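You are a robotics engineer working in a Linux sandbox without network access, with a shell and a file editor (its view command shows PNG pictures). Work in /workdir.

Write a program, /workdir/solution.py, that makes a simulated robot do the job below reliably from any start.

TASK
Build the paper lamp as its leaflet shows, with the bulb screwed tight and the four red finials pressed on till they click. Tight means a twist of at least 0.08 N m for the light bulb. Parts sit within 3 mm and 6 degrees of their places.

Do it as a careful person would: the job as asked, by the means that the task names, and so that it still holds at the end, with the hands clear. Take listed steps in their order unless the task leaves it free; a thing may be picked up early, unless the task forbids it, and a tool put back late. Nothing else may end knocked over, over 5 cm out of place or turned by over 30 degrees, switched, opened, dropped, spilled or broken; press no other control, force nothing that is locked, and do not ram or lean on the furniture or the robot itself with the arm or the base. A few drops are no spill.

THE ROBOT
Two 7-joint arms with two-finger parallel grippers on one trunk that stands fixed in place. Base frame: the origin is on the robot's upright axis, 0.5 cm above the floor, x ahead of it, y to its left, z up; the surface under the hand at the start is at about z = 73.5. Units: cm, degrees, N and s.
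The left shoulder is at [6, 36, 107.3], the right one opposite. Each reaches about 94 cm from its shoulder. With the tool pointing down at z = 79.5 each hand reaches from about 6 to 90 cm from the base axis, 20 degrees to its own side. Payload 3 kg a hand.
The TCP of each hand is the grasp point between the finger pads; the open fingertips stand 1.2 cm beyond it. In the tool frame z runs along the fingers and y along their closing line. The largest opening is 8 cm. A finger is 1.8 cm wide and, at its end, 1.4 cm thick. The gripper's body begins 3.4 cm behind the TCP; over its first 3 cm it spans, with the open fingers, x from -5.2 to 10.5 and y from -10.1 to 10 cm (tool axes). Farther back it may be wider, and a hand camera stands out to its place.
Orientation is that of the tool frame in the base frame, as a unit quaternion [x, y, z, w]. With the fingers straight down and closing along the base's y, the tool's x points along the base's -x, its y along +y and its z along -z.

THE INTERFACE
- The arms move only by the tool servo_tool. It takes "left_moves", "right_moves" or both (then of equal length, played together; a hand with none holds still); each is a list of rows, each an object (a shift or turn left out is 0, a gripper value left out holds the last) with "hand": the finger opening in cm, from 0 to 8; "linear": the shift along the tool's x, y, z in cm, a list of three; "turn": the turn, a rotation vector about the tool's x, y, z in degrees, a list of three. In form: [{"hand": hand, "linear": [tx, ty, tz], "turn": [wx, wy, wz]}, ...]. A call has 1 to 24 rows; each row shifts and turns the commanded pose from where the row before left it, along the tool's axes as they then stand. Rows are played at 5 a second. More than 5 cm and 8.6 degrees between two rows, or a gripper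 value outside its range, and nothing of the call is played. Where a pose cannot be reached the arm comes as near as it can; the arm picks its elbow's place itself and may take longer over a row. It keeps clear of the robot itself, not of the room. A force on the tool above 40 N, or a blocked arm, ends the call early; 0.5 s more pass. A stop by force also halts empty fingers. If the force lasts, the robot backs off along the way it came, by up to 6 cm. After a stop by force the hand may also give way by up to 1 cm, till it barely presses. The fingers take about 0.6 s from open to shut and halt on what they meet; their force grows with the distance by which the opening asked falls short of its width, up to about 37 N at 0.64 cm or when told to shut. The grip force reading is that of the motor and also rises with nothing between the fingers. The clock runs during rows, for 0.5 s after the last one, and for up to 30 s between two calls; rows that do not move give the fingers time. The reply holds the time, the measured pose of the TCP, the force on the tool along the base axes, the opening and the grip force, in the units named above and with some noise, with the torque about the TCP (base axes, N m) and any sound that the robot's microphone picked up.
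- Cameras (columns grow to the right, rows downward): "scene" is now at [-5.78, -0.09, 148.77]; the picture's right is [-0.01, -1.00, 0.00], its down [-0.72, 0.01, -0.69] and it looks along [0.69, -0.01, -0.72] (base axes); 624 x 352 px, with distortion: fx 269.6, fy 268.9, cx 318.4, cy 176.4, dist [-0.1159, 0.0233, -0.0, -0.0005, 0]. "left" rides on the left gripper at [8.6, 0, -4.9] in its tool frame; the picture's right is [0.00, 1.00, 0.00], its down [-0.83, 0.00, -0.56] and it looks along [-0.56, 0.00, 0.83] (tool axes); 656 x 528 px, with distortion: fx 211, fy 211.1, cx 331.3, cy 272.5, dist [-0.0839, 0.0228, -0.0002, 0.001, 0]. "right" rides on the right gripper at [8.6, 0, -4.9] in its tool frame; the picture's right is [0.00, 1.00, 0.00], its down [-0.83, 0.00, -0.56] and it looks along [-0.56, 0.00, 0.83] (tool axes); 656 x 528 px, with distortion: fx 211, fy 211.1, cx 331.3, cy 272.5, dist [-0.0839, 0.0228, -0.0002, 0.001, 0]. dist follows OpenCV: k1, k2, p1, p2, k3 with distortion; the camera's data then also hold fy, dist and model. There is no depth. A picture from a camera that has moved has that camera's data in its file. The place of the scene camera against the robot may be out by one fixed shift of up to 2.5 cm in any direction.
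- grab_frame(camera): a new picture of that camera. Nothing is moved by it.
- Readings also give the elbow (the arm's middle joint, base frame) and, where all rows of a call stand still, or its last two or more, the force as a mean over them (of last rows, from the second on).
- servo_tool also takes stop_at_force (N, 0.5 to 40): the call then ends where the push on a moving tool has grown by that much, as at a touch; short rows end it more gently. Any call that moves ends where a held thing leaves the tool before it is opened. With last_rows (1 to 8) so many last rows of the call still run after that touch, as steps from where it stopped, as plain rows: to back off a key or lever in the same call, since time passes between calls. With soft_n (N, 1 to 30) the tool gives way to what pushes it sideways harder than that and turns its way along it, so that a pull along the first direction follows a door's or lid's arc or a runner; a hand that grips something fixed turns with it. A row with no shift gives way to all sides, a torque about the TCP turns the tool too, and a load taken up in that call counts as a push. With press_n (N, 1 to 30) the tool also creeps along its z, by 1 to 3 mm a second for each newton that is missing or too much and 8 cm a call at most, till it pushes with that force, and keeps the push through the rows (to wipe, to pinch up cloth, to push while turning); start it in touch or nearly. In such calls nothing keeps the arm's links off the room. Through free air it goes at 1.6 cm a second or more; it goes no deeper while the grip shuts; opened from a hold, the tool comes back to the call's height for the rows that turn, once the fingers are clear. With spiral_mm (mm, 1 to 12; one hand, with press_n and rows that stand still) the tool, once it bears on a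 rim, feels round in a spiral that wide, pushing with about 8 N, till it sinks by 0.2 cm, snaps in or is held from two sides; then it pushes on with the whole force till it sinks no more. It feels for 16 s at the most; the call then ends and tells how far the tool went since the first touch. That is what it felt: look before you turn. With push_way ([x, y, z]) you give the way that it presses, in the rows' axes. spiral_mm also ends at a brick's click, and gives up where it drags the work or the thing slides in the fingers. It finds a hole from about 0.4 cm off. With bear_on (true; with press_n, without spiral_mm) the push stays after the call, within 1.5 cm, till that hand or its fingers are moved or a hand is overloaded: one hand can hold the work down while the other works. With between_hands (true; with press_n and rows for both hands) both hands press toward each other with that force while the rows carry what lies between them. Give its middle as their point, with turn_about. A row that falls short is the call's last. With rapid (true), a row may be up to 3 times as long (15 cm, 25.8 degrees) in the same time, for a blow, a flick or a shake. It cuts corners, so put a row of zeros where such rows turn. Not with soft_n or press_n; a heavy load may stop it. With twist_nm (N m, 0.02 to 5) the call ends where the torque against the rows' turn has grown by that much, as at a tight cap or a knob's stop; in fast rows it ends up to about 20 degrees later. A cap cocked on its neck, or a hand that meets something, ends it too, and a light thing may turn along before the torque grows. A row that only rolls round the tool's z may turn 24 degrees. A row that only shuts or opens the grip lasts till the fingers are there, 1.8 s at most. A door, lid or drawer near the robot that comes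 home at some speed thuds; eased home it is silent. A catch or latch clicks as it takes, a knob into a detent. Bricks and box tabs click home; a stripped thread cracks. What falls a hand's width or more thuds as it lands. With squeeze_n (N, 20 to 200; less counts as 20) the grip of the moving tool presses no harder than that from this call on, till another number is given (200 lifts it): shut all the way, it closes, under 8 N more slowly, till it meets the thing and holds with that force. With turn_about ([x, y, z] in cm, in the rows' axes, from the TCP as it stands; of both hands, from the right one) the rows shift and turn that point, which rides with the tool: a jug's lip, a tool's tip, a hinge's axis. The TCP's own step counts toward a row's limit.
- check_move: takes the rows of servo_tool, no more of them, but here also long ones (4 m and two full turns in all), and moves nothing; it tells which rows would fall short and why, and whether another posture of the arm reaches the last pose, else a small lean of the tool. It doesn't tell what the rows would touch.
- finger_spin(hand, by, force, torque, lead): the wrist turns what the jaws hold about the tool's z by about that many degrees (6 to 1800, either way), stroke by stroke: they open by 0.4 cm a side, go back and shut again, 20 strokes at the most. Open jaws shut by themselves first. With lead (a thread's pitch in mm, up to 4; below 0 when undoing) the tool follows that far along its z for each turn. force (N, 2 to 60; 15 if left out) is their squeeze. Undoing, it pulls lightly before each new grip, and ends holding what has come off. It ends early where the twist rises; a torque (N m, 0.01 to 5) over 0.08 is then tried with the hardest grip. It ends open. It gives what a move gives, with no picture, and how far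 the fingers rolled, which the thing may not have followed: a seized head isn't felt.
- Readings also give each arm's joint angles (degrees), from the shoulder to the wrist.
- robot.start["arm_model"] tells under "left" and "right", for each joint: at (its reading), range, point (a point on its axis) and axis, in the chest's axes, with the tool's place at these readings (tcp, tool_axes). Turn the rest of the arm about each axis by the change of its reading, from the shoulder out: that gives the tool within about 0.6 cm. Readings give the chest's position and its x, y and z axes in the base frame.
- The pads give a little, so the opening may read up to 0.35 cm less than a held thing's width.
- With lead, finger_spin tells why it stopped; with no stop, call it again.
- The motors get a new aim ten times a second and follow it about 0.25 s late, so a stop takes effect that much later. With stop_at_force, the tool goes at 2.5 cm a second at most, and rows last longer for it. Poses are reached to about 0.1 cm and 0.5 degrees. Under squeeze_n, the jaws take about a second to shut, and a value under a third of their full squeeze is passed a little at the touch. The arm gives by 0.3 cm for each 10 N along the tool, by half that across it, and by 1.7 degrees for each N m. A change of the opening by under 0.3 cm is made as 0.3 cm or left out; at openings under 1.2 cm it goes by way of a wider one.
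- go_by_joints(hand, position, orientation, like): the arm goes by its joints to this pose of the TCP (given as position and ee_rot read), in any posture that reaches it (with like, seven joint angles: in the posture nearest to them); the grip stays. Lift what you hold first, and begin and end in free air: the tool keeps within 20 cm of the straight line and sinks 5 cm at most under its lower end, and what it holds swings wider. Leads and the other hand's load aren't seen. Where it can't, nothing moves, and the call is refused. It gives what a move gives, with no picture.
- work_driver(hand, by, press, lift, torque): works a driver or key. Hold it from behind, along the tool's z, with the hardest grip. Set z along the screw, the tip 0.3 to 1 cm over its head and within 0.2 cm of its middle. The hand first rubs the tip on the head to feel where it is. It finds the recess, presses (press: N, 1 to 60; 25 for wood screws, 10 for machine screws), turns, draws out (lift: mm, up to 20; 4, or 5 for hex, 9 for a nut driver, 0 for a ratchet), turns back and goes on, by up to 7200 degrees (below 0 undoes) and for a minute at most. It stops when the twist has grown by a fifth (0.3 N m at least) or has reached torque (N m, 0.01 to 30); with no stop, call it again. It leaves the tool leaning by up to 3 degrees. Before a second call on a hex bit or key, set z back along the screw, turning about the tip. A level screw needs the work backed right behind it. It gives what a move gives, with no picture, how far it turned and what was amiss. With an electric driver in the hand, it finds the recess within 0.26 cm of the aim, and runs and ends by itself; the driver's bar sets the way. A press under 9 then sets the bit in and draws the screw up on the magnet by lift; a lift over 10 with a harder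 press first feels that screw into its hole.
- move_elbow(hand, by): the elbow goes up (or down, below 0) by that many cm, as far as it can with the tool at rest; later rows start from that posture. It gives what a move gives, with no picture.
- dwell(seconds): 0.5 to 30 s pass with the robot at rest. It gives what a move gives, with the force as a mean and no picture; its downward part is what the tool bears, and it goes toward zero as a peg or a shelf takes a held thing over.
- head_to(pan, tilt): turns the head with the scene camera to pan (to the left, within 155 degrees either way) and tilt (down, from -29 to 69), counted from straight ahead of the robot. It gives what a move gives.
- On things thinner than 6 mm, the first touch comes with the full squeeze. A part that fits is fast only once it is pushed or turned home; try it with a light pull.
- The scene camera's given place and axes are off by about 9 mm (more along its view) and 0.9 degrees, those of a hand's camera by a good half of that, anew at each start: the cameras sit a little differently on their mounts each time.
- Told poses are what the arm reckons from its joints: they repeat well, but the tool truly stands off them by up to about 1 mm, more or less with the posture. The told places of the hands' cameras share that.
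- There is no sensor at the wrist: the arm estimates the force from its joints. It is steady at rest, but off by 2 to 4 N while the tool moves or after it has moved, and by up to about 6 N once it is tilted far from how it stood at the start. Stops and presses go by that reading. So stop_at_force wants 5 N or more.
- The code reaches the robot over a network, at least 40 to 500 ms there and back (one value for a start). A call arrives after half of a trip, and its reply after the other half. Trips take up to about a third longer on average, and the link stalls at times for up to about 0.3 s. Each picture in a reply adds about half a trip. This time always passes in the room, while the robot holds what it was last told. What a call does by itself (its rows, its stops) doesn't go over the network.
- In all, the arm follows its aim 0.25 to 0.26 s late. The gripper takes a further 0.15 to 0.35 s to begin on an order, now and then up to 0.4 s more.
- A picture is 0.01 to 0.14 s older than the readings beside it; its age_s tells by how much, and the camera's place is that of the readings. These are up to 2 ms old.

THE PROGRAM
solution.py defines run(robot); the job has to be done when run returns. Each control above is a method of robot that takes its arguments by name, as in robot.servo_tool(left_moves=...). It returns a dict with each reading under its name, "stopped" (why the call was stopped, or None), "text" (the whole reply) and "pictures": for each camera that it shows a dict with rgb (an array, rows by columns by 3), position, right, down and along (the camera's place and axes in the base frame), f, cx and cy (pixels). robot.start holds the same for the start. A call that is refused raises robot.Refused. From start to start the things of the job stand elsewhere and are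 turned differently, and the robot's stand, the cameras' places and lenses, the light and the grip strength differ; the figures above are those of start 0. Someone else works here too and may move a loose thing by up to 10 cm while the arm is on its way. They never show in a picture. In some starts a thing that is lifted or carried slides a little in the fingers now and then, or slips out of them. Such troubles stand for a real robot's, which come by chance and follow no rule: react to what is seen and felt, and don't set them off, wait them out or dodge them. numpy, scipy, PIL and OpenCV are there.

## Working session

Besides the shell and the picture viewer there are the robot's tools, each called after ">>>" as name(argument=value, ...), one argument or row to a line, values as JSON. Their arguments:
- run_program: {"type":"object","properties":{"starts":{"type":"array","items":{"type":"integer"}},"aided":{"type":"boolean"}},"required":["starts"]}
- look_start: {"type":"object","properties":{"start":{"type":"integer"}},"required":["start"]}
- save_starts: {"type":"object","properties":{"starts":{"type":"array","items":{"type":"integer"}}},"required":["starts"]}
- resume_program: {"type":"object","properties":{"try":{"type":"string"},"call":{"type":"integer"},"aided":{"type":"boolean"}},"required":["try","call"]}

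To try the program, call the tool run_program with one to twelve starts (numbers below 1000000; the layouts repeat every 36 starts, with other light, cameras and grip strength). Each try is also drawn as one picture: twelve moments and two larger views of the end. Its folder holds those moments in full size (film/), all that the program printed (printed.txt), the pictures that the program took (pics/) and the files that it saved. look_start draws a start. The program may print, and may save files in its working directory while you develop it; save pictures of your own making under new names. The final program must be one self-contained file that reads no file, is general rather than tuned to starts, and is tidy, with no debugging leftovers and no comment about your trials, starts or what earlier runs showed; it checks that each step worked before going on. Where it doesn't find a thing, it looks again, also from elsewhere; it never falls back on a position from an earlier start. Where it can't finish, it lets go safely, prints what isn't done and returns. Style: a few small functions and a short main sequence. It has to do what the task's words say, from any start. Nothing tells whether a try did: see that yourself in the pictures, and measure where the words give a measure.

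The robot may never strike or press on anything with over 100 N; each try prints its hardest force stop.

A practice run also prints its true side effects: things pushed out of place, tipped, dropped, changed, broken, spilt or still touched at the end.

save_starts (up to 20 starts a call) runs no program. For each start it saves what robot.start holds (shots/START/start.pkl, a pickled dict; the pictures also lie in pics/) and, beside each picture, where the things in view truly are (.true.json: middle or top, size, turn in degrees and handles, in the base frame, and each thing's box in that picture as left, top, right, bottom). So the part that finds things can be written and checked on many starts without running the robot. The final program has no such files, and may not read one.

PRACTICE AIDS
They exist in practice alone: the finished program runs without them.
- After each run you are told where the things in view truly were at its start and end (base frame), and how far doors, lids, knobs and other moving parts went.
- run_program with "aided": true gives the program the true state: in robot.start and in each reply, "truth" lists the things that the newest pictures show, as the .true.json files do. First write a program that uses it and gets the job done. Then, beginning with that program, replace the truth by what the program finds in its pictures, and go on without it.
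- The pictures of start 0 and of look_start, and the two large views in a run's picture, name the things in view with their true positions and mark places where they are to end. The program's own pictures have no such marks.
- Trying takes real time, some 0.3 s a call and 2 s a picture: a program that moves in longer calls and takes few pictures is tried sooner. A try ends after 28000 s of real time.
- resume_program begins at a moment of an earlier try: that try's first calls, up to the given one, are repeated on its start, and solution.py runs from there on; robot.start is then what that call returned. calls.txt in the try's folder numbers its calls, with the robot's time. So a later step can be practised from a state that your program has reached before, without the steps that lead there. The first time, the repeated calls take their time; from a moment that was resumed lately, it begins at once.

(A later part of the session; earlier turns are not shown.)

```bash
cd /workdir && ls src dev && wc -l src/* && cat src/a_model.py src/b_arm.py
```

```text
dev:
M5.pkl
ba.py
base0.py
build.py
bulbs.pkl
cal.pkl
col.py
e1.py
e10.py
e11.py
e2.py
e3.py
e4.py
e5.py
e6.py
e7.py
e8.py
e9.py
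ed.py
fv.py
geo.py
kin.py
lay.py
lg.sh
m.png
m1.py
m2.py
m3.py
m4.py
m5.py
m6.py
m7.py
mk.py
ml.npy
mont.py
off.py
p1.txt
p2.txt
p3.py
p4.py
p5.py
plantest.py
pt.sh
s1.py
s2.py
s3.py
s4.py
s5.py
show.sh
t_collect.py
t_fine.py
t_gb.py
t_grid.py
t_x.py
tail.py
truth.py
w12.pkl
w20.pkl
w23.pkl
w8.pkl
w9.pkl
z.png

src:
a_model.py
b_arm.py
c_plan.py
d_see.py
e_find.py
f_handle.py
  250 src/a_model.py
  135 src/b_arm.py
  217 src/c_plan.py
  219 src/d_see.py
   99 src/e_find.py
  163 src/f_handle.py
 1083 total
"""Builds the paper lamp on its plinth: bulb, four posts, four panels, top frame, four finials.

Every thing has a known shape and a pose that is fitted to the hand cameras' pictures. The same
shapes tell which grasps and ways are clear. Poses are 4 x 4 matrices; units are cm and degrees.
"""
from collections import namedtuple
from copy import copy
from functools import cache
from itertools import product

import cv2
import numpy as np
from numpy.linalg import inv, norm
from scipy.spatial import KDTree
from scipy.spatial.transform import Rotation

RANDOM = np.random.default_rng(0)


class Trouble(Exception):
    """A step did not work."""


# ---------------------------------------------------------------- poses

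def pose(x=0, y=0, z=0, yaw=0, pitch=0, roll=0):
    T = np.eye(4)
    T[:3, :3] = Rotation.from_euler("ZYX", [yaw, pitch, roll], degrees=True).as_matrix()
    T[:3, 3] = x, y, z
    return T


def apply(T, points):
    return np.asarray(points) @ T[..., :3, :3].swapaxes(-1, -2) + T[..., None, :3, 3]


def raised(T, height):
    T = T.copy()
    T[..., 2, 3] += height
    return T


def between(a, b, share):
    change = inv(a) @ b
    part = pose(*share * change[:3, 3])
    part[:3, :3] = Rotation.from_rotvec(share * turn_of(change), degrees=True).as_matrix()
    return a @ part


def turn_of(T):
    return Rotation.from_matrix(T[:3, :3]).as_rotvec(degrees=True)


def unit(v):
    return v / (norm(v, axis=-1, keepdims=True) + 1e-12)


def dot(a, b):
    return (a * b).sum(-1)


def across(v, axis):
    """The direction nearest to v that is square to the axis."""
    return unit(v - dot(v, unit(axis))[..., None] * unit(axis))


UP = np.array([0, 0, 1])
DOWN = pose(pitch=180)
QUARTERS = [pose(yaw=a) for a in (0, 90, 180, 270)]


# ---------------------------------------------------------------- shapes

class Shape:
    """Boxes that block and hide; sharp edges (point, direction, weight); round skin (point, normal)."""

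    def __init__(self):
        self.boxes, self.edges, self.skin = [], np.zeros((0, 7)), np.zeros((0, 6))

    def solid(self, half_x, half_y, low, high, x=0, y=0):
        self.boxes.append(np.array([[x - half_x, y - half_y, low], [x + half_x, y + half_y, high]]))
        return self

    def line(self, a, b):
        way = np.subtract(b, a)
        steps = np.linspace(0, 1, 2 * int(norm(way) / 0.2) + 3)[1::2, None]
        weight = min(1, 3 / norm(way))
        self.edges = np.r_[self.edges, np.c_[a + steps * way, 0 * steps + [*unit(way), weight]]]

    def outline(self, corners, *levels):
        for a, b in zip(corners, np.roll(corners, 1, 0)):
            for z in levels:
                self.line([*a, z], [*b, z])
            if len(levels) > 1:
                self.line([*a, levels[0]], [*a, levels[1]])
        return self

    def box(self, half_x, half_y, low, high, x=0, y=0):
        self.outline(rectangle(half_x, half_y, x, y), low, high)
        return self.solid(half_x, half_y, low, high, x, y)

    def turned(self, heights, radii):
        slants = np.arctan2(-np.diff(radii), np.diff(heights))
        knots = np.c_[np.repeat(radii, 2)[1:-1], np.repeat(heights, 2)[1:-1], np.repeat(slants, 2)]
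        r, z, slant = np.concatenate([np.linspace(a, b, int(norm(b - a) / 0.08) + 1, endpoint=False)
                                      for a, b in zip(knots, knots[1:])]).T
        out, up = np.cos(slant), np.sin(slant)
        self.skin = np.concatenate([np.c_[x * r, y * r, z, x * out, y * out, up] for x, y in circle(1, count=72)])
        return self

    @cache
    def cloud(self, gap):
        """Points all over the boxes, at most gap apart."""
        axes = [[np.linspace(a, b, int((b - a) / gap) + 2) for a, b in box.T] for box in self.boxes]
        return np.array([p for box, grid in zip(self.boxes, axes) for p in product(*grid)
                         if (p == box).any()])


def rectangle(half_x, half_y, x=0, y=0):
    return np.array([[1, 1], [-1, 1], [-1, -1], [1, -1]]) * [half_x, half_y] + [x, y]


def circle(radius, x=0, y=0, count=32):
    angles = np.arange(count) * 2 * np.pi / count
    return np.c_[x + radius * np.cos(angles), y + radius * np.sin(angles)]


@cache
def fingers(opening):
    shape = Shape()
    for side in (1, -1):
        shape.solid(0.9, 0.7, -0.6, 1.2, y=side * (opening / 2 + 0.7))
        shape.solid(1.05, 1.3, -3.7, -1.2, y=side * (opening / 2 + 1.3))
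    return shape


def kit_shapes():
    board = Shape().box(17, 38, TABLE, 0).box(2.4, 12.4, 0, 1.5, 11.5, 23.7)
    board.box(0.7, 10.95, 0, 1.6, 2.5, -24.9).box(0.7, 10.95, 0, 1.6, 9.5, -24.9)
    board.solid(1.8, 1.8, 0, 1.6, -5, 13.5).outline(circle(1.8, -5, 13.5), 1.6)
    plinth = Shape().box(9, 9, 0, 1.36).box(8.4, 8.4, 1.36, 3.2).solid(1.5, 1.5, 3.2, 5.16)
    plinth.outline(circle(0.87), 5.16).outline(circle(1.62), 5.16)
    frame = Shape().outline(rectangle(7.8, 7.8), 0, 1.4).outline(rectangle(4.6, 4.6), 0, 1.4)
    for x, y in rectangle(PITCH, PITCH):
        plinth.outline(rectangle(0.735, 0.735, x, y), 3.2)
        frame.outline(circle(0.52, x, y), 1.4)
    for side in (PITCH, -PITCH):
        frame.solid(1.6, 7.8, 0, 1.4, x=side).solid(7.8, 1.6, 0, 1.4, y=side)
    groove = [[1.2, -1.2], [1.2, -0.38], [1.2, 0.38]]
    post = Shape().box(0.7, 0.7, 0, 1.4).solid(1.2, 1.2, 1.4, 16.4).solid(0.4, 0.4, 16.4, 18.9)
    post.outline([[-1.2, -1.2], *groove, [1.2, 1.2], *np.flip(groove)], 1.4, 16.4)
    post.turned([16.4, 18.6, 18.9], [0.45, 0.45, 0.27])
    bulb = Shape().solid(0.8, 0.8, 0, 3.2).solid(1.5, 1.5, 3.2, 6.3)
    bulb.turned([0, 0.15, 1.75, 1.85, 2.8, 4, 4.7, 5.5, 6.23, 6.58],
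                [0, 0.7, 0.75, 0.85, 1.12, 1.75, 1.84, 1.72, 1.17, 0])
    finial = Shape().solid(1, 1, 0, 2.4)
    finial.turned([0, 0, 1.4, 1.7, 2, 2.25, 2.42, 2.5], [1, 1.1, 1.1, 1.04, 0.88, 0.64, 0.36, 0])
    leaflet = Shape().outline(rectangle(14.85, 21, x=14.85), 0)
    for x in np.arange(1.5, 30, 3):
        leaflet.solid(1.6, 21.5, -1, 0, x=x)
    return dict(board=board, plinth=plinth, frame=frame, post=post, bulb=bulb, finial=finial,
                panel=Shape().box(5.45, 0.3, 0, 14.9), leaflet=leaflet,
                wall=Shape().solid(70, 5, 0, 100, y=WALL + 5))


def grasps(holds, yaws, leans=range(-60, 61, 10)):
    """Tool poses in a part's frame: each hold, turned round the part and leaning between the jaws."""
    return np.array([pose(yaw=yaw) @ hold @ pose(pitch=lean) @ DOWN
                     for hold, yaw, lean in product(holds, yaws, leans)])


TABLE = -0.9    # the table's top, from the board's top
WALL = 59       # the wall on the left, from the board's middle
PITCH = 6.2     # from the lamp's middle to a post's, along either side
SHAPES = kit_shapes()
HAND = (Shape().solid(2.3, 10.4, -7, -3.6).solid(3.2, 10.4, -11, -7).solid(1.1, 1.7, -8, -4.4, x=-4.1)
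        .solid(4.5, 9, -20, -11.5))
HAND_POINTS = np.r_[HAND.cloud(2), Shape().solid(1.8, 2.2, -9, -4.1, x=9.3).cloud(2)]
ROUND = range(0, 360, 15)

# A part's origin is the end that goes in first. Each seat lists its equivalent poses on the plinth;
# the part enters it over the last `depth` cm.
Kind = namedtuple("Kind", "width squeeze depth grasps seats")
KINDS = dict(
    bulb=Kind(3.6, 20, 0.8,
              np.r_[grasps([pose(z=4.75, roll=a) for a in range(-40, 41, 20)], ROUND, range(-100, 101, 10)),
                    grasps([pose(z=3.3, roll=77)], ROUND, range(0, 360, 15))] @ pose(z=-0.3),
              [[pose(z=4.45, yaw=a) for a in ROUND[::2]]]),
    post=Kind(2.4, 200, 1.4, grasps([pose(z=15.7)], (0, 90, 180, 270)),
              [[q @ pose(-PITCH, -PITCH, 1.8)] for q in QUARTERS]),
    panel=Kind(0.58, 200, 15, grasps([pose(x, 0, z) for x in (0, -2, 2) for z in (14.1, 14.8)], (0, 180)),
               [[q @ pose(0, PITCH, 3.2, a) for a in (0, 180)] for q in QUARTERS]),
    frame=Kind(3.2, 200, 2.5, grasps([pose(0, y, z) for y in (PITCH, -PITCH) for z in (1.4, 1.7)], (0, 90, 180, 270)),
               [[raised(q, 18.2) for q in QUARTERS]]),
    finial=Kind(2.1, 200, 1.1, grasps([pose(z=1.45)] + [pose(x, 0, 1.7) for x in (0, -0.5, 0.5)], ROUND),
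                [[q @ pose(PITCH, PITCH, 19.6, a) for a in ROUND[::2]] for q in QUARTERS]))
LYING = dict(bulb=pose(z=1.83, pitch=76.5) @ pose(z=-4.75), post=pose(z=1.2, pitch=90) @ pose(z=-9),
             panel=pose(z=0.3, roll=90) @ pose(z=-7.45), frame=pose(), finial=pose())
RACKS = dict(post=[pose(11.5, 14.4 + 6.2 * i, 0.1) for i in range(4)],
             panel=[pose(6, -16.5 - 5.6 * i) for i in range(4)])


class Thing:
    """A shape, or a place for one, that rides on a base: the board, the plinth, a hand or none."""

    def __init__(self, name, local, base=None, seat=None):
        self.name, self.shape, self.local, self.base = name, SHAPES[name], local, base
        self.seat, self.lost = seat, False

    @property
    def T(self):
        return self.base.T @ self.local if self.base else self.local

    @property
    def held(self):
        return isinstance(self.base, Arm)

    def width(self, grasp):
        """How wide it is between the jaws; only the bulb is ever taken end to end."""
        return np.where(abs(grasp[..., 2, 1]) > 0.9, 6.5, KINDS[self.name].width)

    def put(self, T, base=None):
        self.local, self.base = inv(base.T) @ T if base else T, base

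    def pivot(self):
        """The frame in which its pose is corrected: the hand's, or a level one at its middle."""
        if self.held:
            return self.base.T
        across = self.T[:3, 1]
        middle = apply(self.T, [[0, 0, 4.75 * (self.name == "bulb")]])[0]
        return pose(*middle, np.degrees(np.arctan2(-across[0], across[1])))


class World:
    """The arms, and the things as they were last seen."""

    def __init__(self, robot):
        reading = dict(robot.start)
        self.arms = [Arm(robot, reading, "left", 1), Arm(robot, reading, "right", -1)]
        self.board, self.plinth = Thing("board", pose(60, 0, 75)), Thing("plinth", pose(60, 0, 75))
        self.things = [self.board, Thing("wall", pose(), self.board)]
        self.things += [Thing(name, T, self.board) for name in RACKS for T in RACKS[name]]

    def named(self, name):
        return [thing for thing in self.things if thing.name == name]

    def on_board(self, T):
        return (inv(self.board.T) @ T)[..., :3, 3]


# ---------------------------------------------------------------- arms

UPPER_ARM, FOREARM = 32.7, 39.3
UNDERARM = np.array([(*point, side) for side in range(-9, 10, 3)
                     for point in [*circle(5.2, count=12)[4:8], *product(range(0, 30, 3), [5.2])]])
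Limb = namedtuple("Limb", "wrist elbow inward span bend")    # inward: from the tool's axis to the wrist


class Arm:
    def __init__(self, robot, reading, name, side):
        self.robot, self.reading, self.name, self.side = robot, reading, name, side
        self.shoulder = np.array([6, 36 * side, 107.3])
        self.load, self.opening, self.parked = None, self.width, False
        self.aim, self.readings = self.T, 1
        self.told_mount = inv(self.T) @ camera_pose(reading["pictures"][name])
        self.mount = self.told_mount

    @property
    def T(self):
        T = pose(*self.reading[self.name + "_position"])
        T[:3, :3] = Rotation.from_quat(self.reading[self.name + "_ee_rot"]).as_matrix()
        return T

    @property
    def width(self):
        return self.reading[self.name + "_grip_width"]

    @property
    def joints(self):
        return self.reading[self.name + "_joint angles"]

    def limb(self, position, axis):
        """How the arm stands, with its elbow upright, for a tool's position and pointing axis."""
        hub, bend = position - 20.7 * axis, 1
        back = self.shoulder - hub + 20 * UP
        for _ in range(3):
            inward = across(back, axis)
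            wrist = hub + 8.8 * inward
            out = wrist - self.shoulder
            span = norm(out, axis=-1, keepdims=True)
            along = ((span ** 2 + UPPER_ARM ** 2 - FOREARM ** 2) / (2 * span)).clip(-UPPER_ARM, UPPER_ARM)
            elbow = self.shoulder + along * unit(out) + np.sqrt(UPPER_ARM ** 2 - along ** 2) * across(UP, out)
            over = across(UP + unit(out * [1, 1, 0]), elbow - wrist)
            back, bend = unit(elbow - wrist) + 0.2 * over, np.minimum(bend, -dot(axis, over))
        return Limb(wrist, elbow, inward, span[..., 0], bend)

    def posture(self, T):
        """Position, pointing axis and last joint's angle: what changes evenly in a move."""
        inward = self.limb(T[..., :3, 3], T[..., :3, 2]).inward
        roll = self.side * np.degrees(np.arctan2(dot(inward, T[..., :3, 1]), dot(inward, T[..., :3, 0])))
        return np.concatenate([T[..., :3, 3], T[..., :3, 2], ((roll + 225) % 360 - 225)[..., None]], -1)

    def tool(self, posture):
        position, axis = posture[..., :3], unit(posture[..., 3:6])
        inward, roll = self.limb(position, axis).inward, np.radians(self.side * posture[..., 6:])
        x = np.cos(roll) * inward - np.sin(roll) * np.cross(axis, inward)
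        T = np.tile(np.eye(4), (*x.shape[:-1], 1, 1))
        T[..., :3, :] = np.stack([x, np.cross(axis, x), axis, position], -1)
        return T

    def strain(self, T):
        """Grows to 1 where the arm is stretched or folded, its wrist straight or its last joint at an end."""
        limb, roll = self.limb(T[..., :3, 3], T[..., :3, 2]), self.posture(T)[..., 6]
        return np.max([(abs(limb.span - 50) - 11.5) / 10, (0.62 - limb.bend) / 0.2, (abs(roll + 45) - 95) / 60], 0)

    def forearm(self, T):
        """Points under the wrist and the forearm, and round the elbow."""
        wrist, elbow, inward, _, _ = self.limb(T[..., :3, 3], T[..., :3, 2])
        back, hinge = unit(elbow - 8 * UP - wrist), np.cross(T[..., :3, 2], inward)
        under = wrist[..., None, :] + UNDERARM @ np.stack([back, unit(np.cross(back, hinge)), hinge], -2)
        return np.concatenate([under, elbow[..., None, :] + np.c_[circle(10.5, count=12), [0] * 12]], -2)

    def tips(self):
        """Points on the fingers and on what they hold, in the tool's frame."""
        points = fingers(self.opening).cloud(1)
        return np.r_[points, apply(self.load.local, self.load.shape.cloud(1.5))] if self.load else points

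    def call(self, control, **arguments):
        """Rows go on from the commanded pose; this keeps track of it, averaging over the readings."""
        reply = getattr(self.robot, control)(**arguments)
        self.reading.update(reply)
        miss = inv(self.aim) @ self.T
        followed = not reply["stopped"] and norm(miss[:3, 3]) < 0.3 and norm(turn_of(miss)) < 1.2
        self.readings = min(self.readings + 1, 5) if followed and control == "servo_tool" else 1
        self.aim = between(self.aim, self.T, 1 / self.readings)
        self.check_load()
        return reply

    def check_load(self):
        part = self.load
        if part and abs(self.width - self.opening) > 0.1 + 0.25 * self.opening ** 0.5:
            part.put(part.T)
            part.lost, self.load = True, None
            self.grip(max(self.opening, self.width) + PLAY)
            raise Trouble(f"the {part.name} is not in the {self.name} hand")

    def play(self, poses, **options):
        """One row for each pose."""
        for start in range(0, len(poses), 24):
            rows = []
            for T in poses[start:start + 24]:
                change, self.aim = inv(self.aim) @ T, T
                rows.append(dict(linear=change[:3, 3].tolist(), turn=turn_of(change).tolist()))
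            reply = self.call("servo_tool", **{self.name + "_moves": rows}, **options)
            if reply["stopped"] or not np.allclose(self.aim, T, atol=[0.005] * 3 + [0.2]):
                break
        return reply

    def move(self, *poses, step=4.6, **options):
        """Goes straight from pose to pose, in rows of at most step cm."""
        path = []
        for a, b in zip((self.aim, *poses), poses):
            count = int(max(norm((b - a)[:3, 3]) / step, norm(turn_of(inv(a) @ b)) / 8.2)) + 1
            path += [between(a, b, (i + 1) / count) for i in range(count)]
        return self.play(path + path[-1:], **options)

    def grip(self, opening, squeeze=200):
        self.call("servo_tool", **{self.name + "_moves": [dict(hand=float(min(opening, 8)))]}, squeeze_n=squeeze)
        self.opening = self.width

    def look(self):
        """A new view. Its camera pose also tells the tool's pose, more finely than the readings."""
        picture = self.robot.grab_frame(camera=self.name)["pictures"][self.name]
        T = camera_pose(picture) @ inv(self.told_mount)
        self.reading[self.name + "_position"] = T[:3, 3]
        self.reading[self.name + "_ee_rot"] = Rotation.from_matrix(T[:3, :3]).as_quat()
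        return View(self, picture)


def camera_pose(picture):
    T = np.eye(4)
    T[:3] = np.transpose([picture[key] for key in ("right", "down", "along", "position")])
    return T
```

```bash
cd /workdir && cat src/c_plan.py
```

```text
# ---------------------------------------------------------------- planning

CLEAR, HEADROOM = 1.6, 0.8    # room kept beside and under a travelling hand
PLAY = 1.6                    # how much wider than a part the fingers open
READY = pose(z=-2.8)          # where the fingers come from, and go back to
OVERLAP = 20                  # how far a hand may go into the other's half of the board


class Relief:
    """The heights of all things but one, to tell where a hand has room."""
    CELL, CORNER, SIZE = 0.2, np.array([0, -90]), np.array([650, 900])

    def __init__(self, world, without=None):
        self.heights = np.full(self.SIZE, world.board.T[2, 3] + TABLE, np.float32)
        self.widened = {}
        boxes = [apply(thing.T, list(product(*box.T)))
                 for thing in world.things if thing is not without for box in thing.shape.boxes]
        for corners in sorted(boxes, key=lambda c: c[:, 2].max()):
            hull = cv2.convexHull(np.stack(self.cells(corners)[::-1], 1))
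            cv2.fillConvexPoly(self.heights, hull, corners[:, 2].max())

    def cells(self, points):
        return tuple(np.clip((points[..., i] - self.CORNER[i]) / self.CELL + 0.5, 0, self.SIZE[i] - 1)
                     .astype(np.int32) for i in (0, 1))

    def depth(self, points, margin):
        """How far a set of points has to rise to clear everything within margin of it."""
        size = 2 * round(margin / self.CELL) + 1
        if size not in self.widened:
            disc = cv2.getStructuringElement(cv2.MORPH_ELLIPSE, (size, size))
            self.widened[size] = cv2.dilate(self.heights, disc)
        return (self.widened[size][self.cells(points)] - points[..., 2]).max(-1)

    def rise(self, arm, T, tips, margin):
        """The same for tool poses T: for the tips (fingers and load), the hand and the forearm."""
        return np.max([self.depth(apply(T, tips), margin),
                       self.depth(apply(T, HAND_POINTS), margin + 0.4),
                       self.depth(arm.forearm(T), CLEAR)], 0)

    def above(self, arm, T, tips, least=0, margin=CLEAR):
        """The tool poses straight over T from which it is safe to travel."""
        return raised(T, np.maximum(self.rise(arm, T, tips, margin) + HEADROOM + 0.05, least))


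def route(world, arm, goal):
    """Tool poses from here to straight over the goal, round whatever is in the way."""
    relief, tips = Relief(world, arm.load), arm.tips()
    first, last = (arm.posture(relief.above(arm, T, tips)) for T in (arm.T, goal))
    tries = [np.array([first, last])]
    for size in np.linspace(2, 30, 400):
        vias = np.array([first, last])
        vias += RANDOM.uniform(0, 1, (2, 1)) ** 3 * (vias[::-1] - vias)
        vias[:, :3] += size * RANDOM.uniform([-1, -0.6, -0.2], [0.2, 0.6, 1], (2, 3))
        vias[:, 3:6] = unit(vias[:, 3:6] - size / 5 * RANDOM.uniform(0, 1, (2, 1)) ** 3 * UP)
        tries.append(np.array([first, *vias, last]))
    rows = lambda path: abs(np.diff(path, axis=0) / [4, 4, 4, 0.14, 0.14, 0.14, 8]).max(1)
    for path in sorted(tries, key=lambda path: rows(path).sum() + len(path)):
        legs = [arm.tool(np.linspace(a, b, 4 * int(n) + 5))
                for a, b, n in zip(path, path[1:], rows(path))]
        if all((arm.strain(leg[1:]) < 1).all() and (relief.rise(arm, leg, tips, CLEAR) < -HEADROOM).all()
               for leg in legs):
            return [legs[0][0]] + [T for leg in legs for T in leg[4::4]]
    raise Trouble(f"the {arm.name} hand has no clear way")


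def follow(arm, poses):
    if arm.move(*poses)["stopped"] or norm(arm.T[:3, 3] - poses[-1][:3, 3]) > 1.5:
        raise Trouble(f"the {arm.name} hand was stopped on its way")


def easy_pose(world, arm, T):
    """A pose like T that the arm reaches with ease, clear of the trunk and of all things."""
    postures = np.tile(arm.posture(T), (500, 1))
    postures[:, :2] += np.linspace(0, 40, 500)[:, None] * unit(RANDOM.normal(size=(500, 2)))
    postures[:, 6] = postures[:, 6].clip(-190, 100)
    poses = Relief(world, arm.load).above(arm, arm.tool(postures), arm.tips())
    easy = (arm.strain(poses) < 0.8) & (apply(poses, [[0, 0, -20]])[:, 0, 0] > 32)
    easy &= arm.side * world.on_board(poses)[:, 1] > -OVERLAP
    if not easy.any():
        raise Trouble(f"the {arm.name} hand has no room there")
    return poses[easy.argmax()]


def straighten(arm):
    """Sets the elbow upright, or a little inward, where it has drifted aside."""
    _, lift, twist, *others = arm.joints
    wanted = -10 * np.sign(lift)
    if abs(twist - wanted) * min(abs(lift) / 20, 1) > 18:
        x, y, _ = arm.limb(arm.aim[:3, 3], arm.aim[:3, 2]).wrist - arm.shoulder
        arm.call("go_by_joints", hand=arm.name, position=arm.aim[:3, 3].tolist(),
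                 orientation=Rotation.from_matrix(arm.aim[:3, :3]).as_quat().tolist(),
                 like=[-arm.side * np.degrees(np.arctan2(y, x)) - wanted / 2, lift, wanted, *others])


def go(world, arm, goal):
    poses = route(world, arm, goal)
    for stretch in np.array_split(poses, len(poses) // 9 + 1):
        follow(arm, stretch)
        straighten(arm)


def park(world, arm):
    """Takes a hand to its end of the board."""
    go(world, arm, easy_pose(world, arm, world.board.T @ pose(-2, 42 * arm.side, 32, 90 * arm.side) @ DOWN))
    arm.parked = True


def travel(world, arm, goal):
    """Takes the hand to the clear place over the goal, with the other hand out of its way."""
    for other in world.arms:
        if other is not arm and not other.parked:
            park(world, other)
    arm.parked = False
    go(world, arm, goal)


def overlook(world, arm, T):
    travel(world, arm, easy_pose(world, arm, T @ DOWN))
    return arm.look()


def efforts(world, part, places, grasps):
    """How awkward it is to hold the part, by arm, place and grasp; infinite where it cannot be."""
    relief, body, shut = Relief(world, part), part.shape.cloud(1.5), fingers(0.01).cloud(1)
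    opened = shut + np.sign(shut) * [0, 0.5, 0] * (part.width(grasps) + PLAY)[:, None, None]
    costs = np.full((2, len(places), len(grasps)), np.inf)
    for (a, arm), (p, place) in product(enumerate(world.arms), enumerate(places)):
        T = place.T @ grasps
        some = np.flatnonzero((T[:, 2, 2] < -0.45) & (abs(T[:, 2, 1]) < 0.45) & (arm.strain(T) < 1)
                              & (arm.side * world.on_board(place.T)[1] > -OVERLAP))
        some = some[relief.rise(arm, T[some], opened[some], 0.2) < -0.1]
        T, ready, tips = T[some], T[some] @ READY, opened[some]
        lift = relief.depth(apply(place.T, body), CLEAR) + HEADROOM
        strain = np.maximum(arm.strain(relief.above(arm, T, tips, lift)), arm.strain(relief.above(arm, ready, tips)))
        cost = 6 * (1 + T[:, 2, 2]) + 4 * abs(T[:, 2, 1]) + 2 * strain.clip(0) ** 4
        cost += 1.5 * (relief.rise(arm, T, tips, 0.8) > -0.1)
        costs[a, p, some] = np.where((relief.rise(arm, ready, tips, 0.2) < 0) & (strain < 0.96), cost, np.inf)
    return costs + 0.3 * abs(grasps[:, :3, 3]).sum(1) + 8 * grasps[:, 2, 1] ** 2


def usable_grasps(part):
    """The grasps that keep the part off the gripper's body, after the one that it is held in."""
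    grasps = KINDS[part.name].grasps
    inside = apply(inv(grasps), part.shape.cloud(0.8))
    hits = np.any([((inside > low) & (inside < high)).all(2).any(1) for low, high in HAND.boxes], 0)
    return np.array([inv(part.local)] * part.held + list(grasps[~hits]))


def vacant(world, place, part):
    return all(norm(thing.T[:3, 3] - place.T[:3, 3]) > 1.8 for thing in world.named(part.name) if thing is not part)


def open_places(world, part):
    """Places on the board where the part can lie with room all round."""
    relief, places = Relief(world, part), []
    for x, y, yaw in RANDOM.uniform([-14, -34, 0], [12, 34, 360], (1500, 3)):
        place = Thing(part.name, pose(x, y, 0, yaw) @ LYING[part.name] @ RANDOM.choice(QUARTERS), world.board)
        underside = apply(place.local, part.shape.cloud(2)) * [1, 1, 0]
        if (abs(underside) <= [16, 37, 0]).all() and relief.depth(apply(world.board.T, underside), 2.8) < 0.1:
            places.append(place)
    return places[:40]


def rests(world, part):
    """Places where the part can be put down, to be taken up in another way or by the other hand."""
    if part.name not in RACKS:
        return open_places(world, part)
    holders = [(T, world.board) for T in RACKS[part.name]]
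    holders += [(seat[0], world.plinth) for seat in KINDS[part.name].seats]
    turns = QUARTERS if part.name == "post" else QUARTERS[::2]
    places = [Thing(part.name, T @ turn, base) for (T, base), turn in product(holders, turns)]
    return [place for place in places if vacant(world, place, part)]


Step = namedtuple("Step", "arm part grasp place")


def first_step(world, part, goals, stops):
    """The first step of the easiest way to one of the goals, direct or by the stops, if there is any."""
    places, grasps = [part] + stops + goals, usable_grasps(part)
    costs = efforts(world, part, places, grasps)
    if part.held:
        costs[:, 0] = np.inf
        costs[world.arms.index(part.base), 0, 0] = 0
    hops = np.array([(costs[:, [i]] + costs).min((0, 2)) for i in range(1 + len(stops))]) + 8
    togo = np.array([0 if place in goals else np.inf for place in places])
    for _ in range(2):
        togo[1:len(hops)] = (hops[1:] + togo).min(1)
    p = np.argmin(hops[0] + togo)
    a, g = np.unravel_index(np.argmin(costs[:, 0] + costs[:, p]), costs[:, 0].shape)
    return Step(world.arms[a], part, grasps[g], places[p]) if p else None


def next_step(world, parts):
    """The next step in filling the farthest free seat, with the nearest part that can go there."""
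    name = parts[0].name
    seats = [[Thing(name, T, world.plinth, number) for T in seat] for number, seat in enumerate(KINDS[name].seats)]
    seats.sort(key=lambda seat: -seat[0].T[0, 3])
    parts = sorted(parts, key=lambda part: norm((part.T - world.plinth.T)[:2, 3]))
    for seat, relay, part in product(seats, (False, True), parts):
        if vacant(world, seat[0], part):
            if step := first_step(world, part, seat, rests(world, part) if relay else []):
                return step
    return clearing_step(world, parts[0])


def clearing_step(world, part):
    """Lays down the post that is most in the way to a part."""
    distance = lambda thing: norm(apply(thing.T, thing.shape.cloud(2)) - part.T[:3, 3], axis=1).min()
    for post in sorted(world.named("post"), key=distance):
        if post is not part and post.seat is None and distance(post) < 20:
            places = [place for place in open_places(world, post) if distance(place) > 20]
            if step := first_step(world, post, places, []):
                return step
    raise Trouble(f"no hand can bring a {part.name} to its seat")
```

```bash
cd /workdir && cat src/d_see.py src/e_find.py
```

```text
# ---------------------------------------------------------------- seeing

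class View:
    def __init__(self, arm, picture):
        self.arm, self.tool, self.picture = arm, arm.T, picture
        self.own_boxes = HAND.boxes + [box + [[-0.3], [0.3]] for box in fingers(arm.width).boxes]
        self.rgb = cv2.GaussianBlur(np.float32(picture["rgb"]), (0, 0), 0.7)
        slope = (cv2.Sobel(self.rgb, -1, 1, 0) + 1j * cv2.Sobel(self.rgb, -1, 0, 1)) / 8
        doubled = (slope ** 2).sum(2)
        doubled /= np.sqrt(abs(doubled) + 1e-6)
        self.edges = np.dstack([doubled.real, doubled.imag]) / (2 + 1.5 * np.percentile(abs(doubled), 25))

    @property
    def T(self):
        return self.tool @ self.arm.mount

    def pixels(self, points):
        x, y, z = np.moveaxis(apply(inv(self.T), points), -1, 0)
        x, y = (x / z.clip(0.1)).clip(-3, 3), (y / z.clip(0.1)).clip(-3, 3)
        k1, k2, p1, p2, _ = self.picture["dist"]
        r = x * x + y * y
        bend = 1 + k1 * r + k2 * r * r + 2 * p1 * y + 2 * p2 * x
        return np.stack([self.picture["f"] * (x * bend + p2 * r) + self.picture["cx"],
                         self.picture["fy"] * (y * bend + p1 * r) + self.picture["cy"]], -1)

    def sees(self, points, things):
        """Which points are in the picture and hidden by none of the things, nor by the hand."""
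        pixels = self.pixels(points)
        seen = ((pixels > 4) & (pixels < np.array(self.rgb.shape[1::-1]) - 5)).all(1)
        for T, boxes in [(self.tool, self.own_boxes)] + [(t.T, t.shape.boxes) for t in things]:
            eye = apply(inv(T), self.T[None, :3, 3]).T
            rays = apply(inv(T), points[seen]).T.copy() - eye + 1e-9
            clear, reach, skin = True, 1 / rays, 0.4 / norm(rays, axis=0)
            for low, high in boxes:
                a, b = (low[:, None] + 0.03 - eye) * reach, (high[:, None] - 0.03 - eye) * reach
                enter, leave = np.minimum(a, b).max(0), np.maximum(a, b).min(0)
                clear = clear & ((enter > leave) | (leave < 0) | (np.minimum(leave, enter + skin) > 1))
            seen[seen] = clear
        return seen

    def contours(self, group, things):
        """Points of the group at which the picture should show an edge, its normals, and weights.

        Edges that run close beside others blur into them and count for little.
        """
        found = []
        for thing in group:
            skin = thing.shape.skin
            sight = unit(skin[:, :3] - apply(inv(thing.T), self.T[None, :3, 3]))
            rim = abs(dot(sight, skin[:, 3:])) < 0.05
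            lines = np.r_[thing.shape.edges,
                          np.c_[skin[rim, :3], np.cross(sight[rim], skin[rim, 3:]), np.ones(rim.sum())]]
            found.append(np.c_[apply(thing.T, lines[:, :3]), lines[:, 3:6] @ thing.T[:3, :3].T, lines[:, 6]])
        lines = np.concatenate(found)
        points, ways, weights = np.split(lines[self.sees(lines[:, :3], things)], [3, 6], 1)
        pixels = self.pixels(points)
        normals = unit(self.pixels(points + 0.01 * ways) - pixels)[:, ::-1] * [1, -1]
        pairs = i, j = KDTree(pixels).query_pairs(4.5, output_type="ndarray").T
        beside = norm(np.cross(points[i] - points[j], ways[i]), axis=1) > 0.3
        weights[pairs[:, beside & (abs(dot(normals[i], normals[j])) > 0.85)]] *= 0.1
        some = np.unique(pixels // 3 @ [1, 1000], return_index=True)[1]
        return points[some], normals[some], weights[some]

    def profiles(self, points, normals):
        """How strong an edge runs across each normal, at each of the OFFSETS from its point."""
        places = np.float32(self.pixels(points)[:, None] + OFFSETS[:, None] * normals[:, None])
        edges = cv2.remap(self.edges, places, None, cv2.INTER_CUBIC) if len(points) else places
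        return dot(edges, np.c_[normals ** 2 @ [1, -1], 2 * normals.prod(1)][:, None]).clip(0)

    def colours(self, points):
        """The logarithms of red, green and blue at a grid of points."""
        return np.log(cv2.remap(self.rgb, np.float32(self.pixels(points)), None, cv2.INTER_LINEAR) + 3)

    def shows(self, name, points):
        """Where, on a grid of points, the picture has the colour of such a thing."""
        colour = self.colours(points)
        red, blue = colour[..., 0] - colour[..., 1], colour[..., 2] - colour[..., 1]
        return COLOURS[name](red, blue) if name in COLOURS else blue - red < 0.08


COLOURS = dict(board=lambda red, blue: blue - red > 0.1,
               bulb=lambda red, blue: (abs(red) < 0.13) & (blue > -0.22) & (blue - red < 0.13),
               finial=lambda red, blue: red > 0.62,
               leaflet=lambda red, blue: red < 0.62)
OFFSETS = np.arange(-24, 24.1, 0.5)    # pixels


def peaks(profiles):
    """The edges in the profiles: how sure each is (0 to 1), and its exact offset."""
    before, after = np.roll(profiles, 1, 1), np.roll(profiles, -1, 1)
    sure = profiles ** 4 / (profiles ** 4 + 1) * ((profiles >= before) & (profiles > after))
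    sure[:, [0, -1]] = 0
    before, after = np.roll(profiles, 2, 1), np.roll(profiles, -2, 1)
    return sure, OFFSETS + (0.5 * (after - before) / (2 * profiles - before - after).clip(1e-3)).clip(-1, 1)


def coarse_change(slopes, sure):
    """Tries random changes, ever closer round the best, for the one that meets the most edges."""
    some = RANDOM.permutation(len(slopes))[:600]
    slopes, sure, best = slopes[some], sure[some], np.zeros((1, slopes.shape[1]))
    for scale in (1.2, 0.5, 0.25, 0.12, 0.06):
        tries = np.r_[best, RANDOM.choice(best, 1500) + RANDOM.normal(0, scale, (1500, slopes.shape[1]))]
        width = 1.5 + 0.4 * scale * np.median(norm(slopes, axis=1))
        near = np.max([np.roll(sure, k, 1) * np.exp(-(k / width) ** 2) for k in range(-12, 13)], 0)
        index = (2 * (tries @ slopes.T - OFFSETS[0]) + 0.5).clip(0, len(OFFSETS) - 1).astype(int)
        score = near[np.arange(len(near)), index].mean(1) - 0.004 * dot(tries, tries)
        best = tries[np.argsort(-score)[:12]]
    return best[0]


def fine_change(slopes, sure, offsets, expected, so_far):
    """Least squares on the edges nearest to those expected, and the share of points on an edge."""
    rows = np.arange(len(slopes))
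    for window in (2, 2, 1.5, 1.2, 1, 1):
        weights = sure / (1 + ((offsets - expected[:, None]) / window) ** 2) ** 2
        nearest = weights.argmax(1)
        weighted = slopes.T * weights[rows, nearest]
        change = np.linalg.solve(weighted @ slopes + np.eye(len(so_far)),
                                 weighted @ offsets[rows, nearest] - so_far)
        expected = slopes @ change
    return change, weights[rows, nearest].mean()


def fit(world, thing, views, spread, mount_spread=(0,) * 6, focus=None):
    """Moves a thing, with what rides on it, onto the edges in the views; tells how well they agree.

    The spread says how far x, y, z, yaw, pitch and roll may be off. With a mount spread, the place
    of the views' camera on its hand is corrected as well. Edges near a focus count the most.
    """
    group = [thing] + [t for t in world.things if t.base is thing]
    spreads, so_far, arm = np.r_[spread, mount_spread], np.zeros(12), views[0].arm
    about = lambda frame, change: frame @ pose(*change) @ inv(frame)
    pivot = thing.pivot()
    hiding = [t for t in world.things if t is not thing] + [thing] * bool(len(thing.shape.edges))
    for turn in range(3):
        seen = []
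        for view in views:
            points, normals, weights = view.contours(group, hiding)
            nudges = np.array([about(view.T, -d[6:]) @ about(pivot, d[:6]) for d in np.diag(spreads) / 100])
            slopes = 100 * dot(view.pixels(apply(nudges, points)) - view.pixels(points), normals).T
            if focus is not None:
                weights = weights * 5 / (1 + norm(points - focus, axis=1) ** 2 / 25) ** 2
            if len(points) > 5:
                sure, offsets = peaks(view.profiles(points, normals))
                seen.append((slopes, sure * weights, offsets, weights))
        if not seen:
            return 0
        together = [np.concatenate(column) for column in zip(*seen)]
        expected = [0 * slopes[:, 0] if turn else slopes @ coarse_change(slopes, sure / weights.mean())
                    for slopes, sure, _, weights in (seen if any(mount_spread) else [together])]
        change, agreement = fine_change(*together[:3], np.concatenate(expected), so_far)
        so_far += change
        thing.put(about(pivot, change[:6] * spread) @ thing.T, thing.base)
        arm.mount = arm.mount @ pose(*change[6:] * mount_spread)
    return agreement / together[3].mean()


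def match(world, thing, views, spread):
    """Fits a thing, and tells from 0 to 1 how well both its edges and its colour agree."""
    agreement = fit(world, thing, views, spread)
    core = apply(thing.T, [0.4 * np.array(corner) + 0.6 * box.mean(0)
                           for box in thing.shape.boxes for corner in product(*box.T)])
    others = [t for t in world.things if t is not thing]
    right = np.concatenate([view.shows(thing.name, core[None])[0, view.sees(core, others)] for view in views])
    return agreement * (right.sum() + 0.5) / (len(right) + 0.5)


def best_match(world, thing, guesses, views, spread):
    """Fits from each guess and keeps the best result that is not in another thing's place."""
    results = [(0, thing.T)]
    for T in guesses:
        thing.put(T, thing.base)
        results.append((match(world, thing, views, spread) * vacant(world, thing, thing), thing.T))
    score, T = max(results, key=lambda result: result[0])
    thing.put(T, thing.base)
    return score


def sightings(world, thing, views, yaws):
    """Poses on the work surface at which the views show the thing's colour and outline, best first."""
    cell, lying = 0.4, LYING.get(thing.name, pose())
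    boxes = [apply(lying, list(product(*box.T))) for box in thing.shape.boxes]
    grid = np.dstack(np.mgrid[-40:40:cell, -64:64:cell])
    points = apply(world.board.T, np.dstack([grid, np.full(grid.shape[:2], np.mean(boxes, (0, 1))[2])]))
    region = np.ones(grid.shape[:2], bool)
    if thing is not world.board:
        region = (abs(grid - [4, 0]) < [23, 52]).all(2)
        region &= Relief(world, thing).depth(points[:, :, None], 0.2) < 0
    votes, counts = np.zeros((2, *region.shape), np.float32)
    others = [t for t in world.things if t not in (thing, world.board) and t.base is not thing]
    for view in views:
        seen = region.copy()
        seen[region] = view.sees(points[region], others)
        votes += seen * (2.0 * view.shows(thing.name, points) - 1)
        counts += seen
    if thing.name not in COLOURS:    # wood is as brown as the table round the board
        votes *= (abs(grid) < [17, 38]).all(2)
    scores = np.array([cv2.filter2D(votes / (counts + 0.5), -1, footprint(boxes, yaw, cell),
                                    borderType=cv2.BORDER_CONSTANT) for yaw in yaws])
    best, turn, found = scores.max(0), scores.argmax(0), []
    while best.max() > 0.4 * scores.max() > 0 and len(found) < 4:
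        at = np.unravel_index(best.argmax(), best.shape)
        z = 0 if thing is world.board or (abs(grid[at]) < (17.3, 38.3)).all() else TABLE
        found.append(world.board.T @ pose(*grid[at], z, yaws[turn[at]]) @ lying)
        best[norm(grid - grid[at], axis=2) < np.abs(boxes).max()] = 0
    return found


def footprint(boxes, yaw, cell):
    """A filter for the top view of the boxes: it adds up to 1 within them, and to -0.5 round them."""
    corners = apply(pose(yaw=yaw), boxes)[..., 1::-1] / cell
    half = int(abs(corners).max()) + 6
    inside = np.zeros((2 * half + 1,) * 2, np.float32)
    for box in corners:
        cv2.fillConvexPoly(inside, cv2.convexHull(np.int32(box + half + 0.5)), 1)
    around = cv2.dilate(inside, np.ones((9, 9))) - cv2.dilate(inside, np.ones((3, 3)))
    return inside / inside.sum() - 0.5 * around / around.sum()


# ---------------------------------------------------------------- finding

SEEN = 0.33    # the least match of a thing that is there

# How far x, y, z, yaw, pitch and roll may be off: at first sight, when seen before, and in the hand.
ROUGH = dict(plinth=(1, 1, 0.3, 4, 0, 0), frame=(1, 1, 0.1, 4, 0, 0), bulb=(0.6, 0.6, 0.4, 12, 6, 0),
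             finial=(0.4, 0.4, 0.2, 0, 0, 0), post=(0.15, 0.15, 0.05, 2, 0, 0),
             panel=(0.3, 0.1, 0.05, 1, 0, 2))
CLOSE = dict(ROUGH, plinth=(0.3, 0.3, 0.02, 2, 0, 0), frame=(0.3, 0.3, 0.02, 2, 0, 0),
             bulb=(0.3, 0.3, 0.03, 6, 1, 0), finial=(0.3, 0.3, 0.02, 0, 0, 0),
             board=(0.2, 0.2, 0.02, 0.3, 0, 0))
HELD = dict(bulb=(0.2, 0.05, 0.2, 4, 6, 4), post=(0.1, 0.05, 0.3, 0.3, 2, 0.5),
            panel=(0.05, 0.03, 0.3, 0.3, 2, 0.5), frame=(0.3, 0.1, 0.2, 1.5, 3, 2),
            finial=(0.2, 0.05, 0.2, 1, 3, 1))


def locate(world, thing, views):
    """Tells whether the views show the thing: where it was, in a holder, or on the work surface."""
    guesses = [thing.T] + sightings(world, thing, views, ROUND if thing.name != "finial" else [0])
    if thing is world.plinth:
        guesses += [T @ pose(yaw=a) for T in guesses[1:2] for a in range(-30, 60, 15)]
    return best_match(world, thing, guesses, views, ROUGH[thing.name]) > SEEN


def search(world, thing):
    """Looks for a thing from ever more places, beginning where it was last."""
    x, y, _ = world.on_board(thing.T)
    spots = [(x - 4, y, 0), (x, y, 90), (x, y, 180)]
    spots += sorted(product((-8, 10), (-36, -12, 12, 36), (0, 180)), key=lambda spot: abs(spot[1] - y))
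    views = []
    for x, y, yaw in spots:
        arm = max(world.arms, key=lambda arm: arm.side * y - 10 * arm.parked)
        views.append(overlook(world, arm, world.board.T @ pose(x, y, 20, yaw * arm.side)))
        if len(views) > 1 and locate(world, thing, views):
            thing.lost = False
            return
    raise Trouble(f"a {thing.name} is nowhere to be seen")


def calibrate(world, arm):
    """Looks at the plinth from all sides, which shows how the camera sits on the hand."""
    x, y, z = world.plinth.T[:3, 3]
    s = arm.side
    tour = [world.board.T @ pose(2, 25 * s, 27), pose(x - 6, y + 14 * s, z + 22, roll=-30 * s),
            pose(x - 4, y + 3 * s, z + 23, 90 * s), pose(x - 14, y + 2 * s, z + 19, pitch=-20),
            pose(x - 2, y + 5 * s, z + 24, -90 * s), pose(x - 8, y + 3 * s, z + 22, 180, 25),
            world.board.T @ pose(12, 30 * s, 26, 180)]
    views = [overlook(world, arm, T) for T in tour]
    if fit(world, world.plinth, views, (0.5, 0.5, 0.5, 1, 0, 0), (0.4, 0.4, 0.6, 0.5, 0.5, 0.5)) < SEEN:
        raise Trouble("the views of the plinth do not agree")
    return views


def face_grooves(world, post, views):
    """Turns a post's pose so that its grooves lie where the views show dark stripes and notches."""
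    marks = [(1.2, z) for z in range(4, 16, 2)] + [(0.88, 16.4), (0.98, 16.4)]
    marks = np.array([[(x, y, z) for x, z in marks] for y in (0, -0.8, 0.8)])
    darkness = np.zeros(4)
    for (face, turn), view in product(enumerate(QUARTERS), views):
        x, y, z = sight = ((inv(post.T @ turn) @ view.T)[:3, 3] - marks[0]).T
        points = apply(post.T @ turn, marks)
        seen = view.sees(points[0], world.things) & np.where(marks[0, :, 2] < 16, x > 1.2 * abs(y), z > 4)
        light = view.colours(points).mean(2)
        darkness[face] += (light[1:].min(0) - light[0] - 0.2).clip(-0.2, 0.3) @ (seen / norm(sight, axis=0) ** 3)
    post.put(post.T @ QUARTERS[np.argmax(darkness + np.roll(darkness, -1))], post.base)


def survey(world):
    """Finds the board, the plinth, the leaflet and all parts."""
    board, views = world.board, []
    for arm in world.arms:
        follow(arm, [raised(arm.T, 112 - arm.T[2, 3]), pose(50, 20 * arm.side, 112) @ DOWN])
        views.append(arm.look())
    guesses = sightings(world, board, views, range(-40, 41, 2))
    if not guesses:
        raise Trouble("the work board is not in sight")
    board.put(guesses[0])
    fit(world, board, views, (1, 1, 0.8, 1.5, 0, 0))
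    leaflet = Thing("leaflet", pose())
    guesses = [board.T @ pose(21, y, TABLE, pitch=-63) for y in range(-10, 11, 5)]
    best_match(world, leaflet, guesses, views, (2, 2.5, 0, 6, 0, 0))
    world.things.append(leaflet)
    if not locate(world, world.plinth, views):
        search(world, world.plinth)
    world.things.append(world.plinth)
    views = [view for arm in reversed(world.arms) for view in calibrate(world, arm)]
    fit(world, board, views, (0.5, 0.5, 0.5, 1, 0, 0))
    fit(world, leaflet, views, (0.7, 0.7, 0.5, 1, 0, 0))
    for part in world.named("post") + world.named("panel"):
        fit(world, part, views, ROUGH[part.name])
        if part.name == "post":
            face_grooves(world, part, views)
    for name in ["frame", "bulb"] + 4 * ["finial"]:
        part = Thing(name, board.T)
        if not locate(world, part, views):
            search(world, part)
        world.things.append(part)
```

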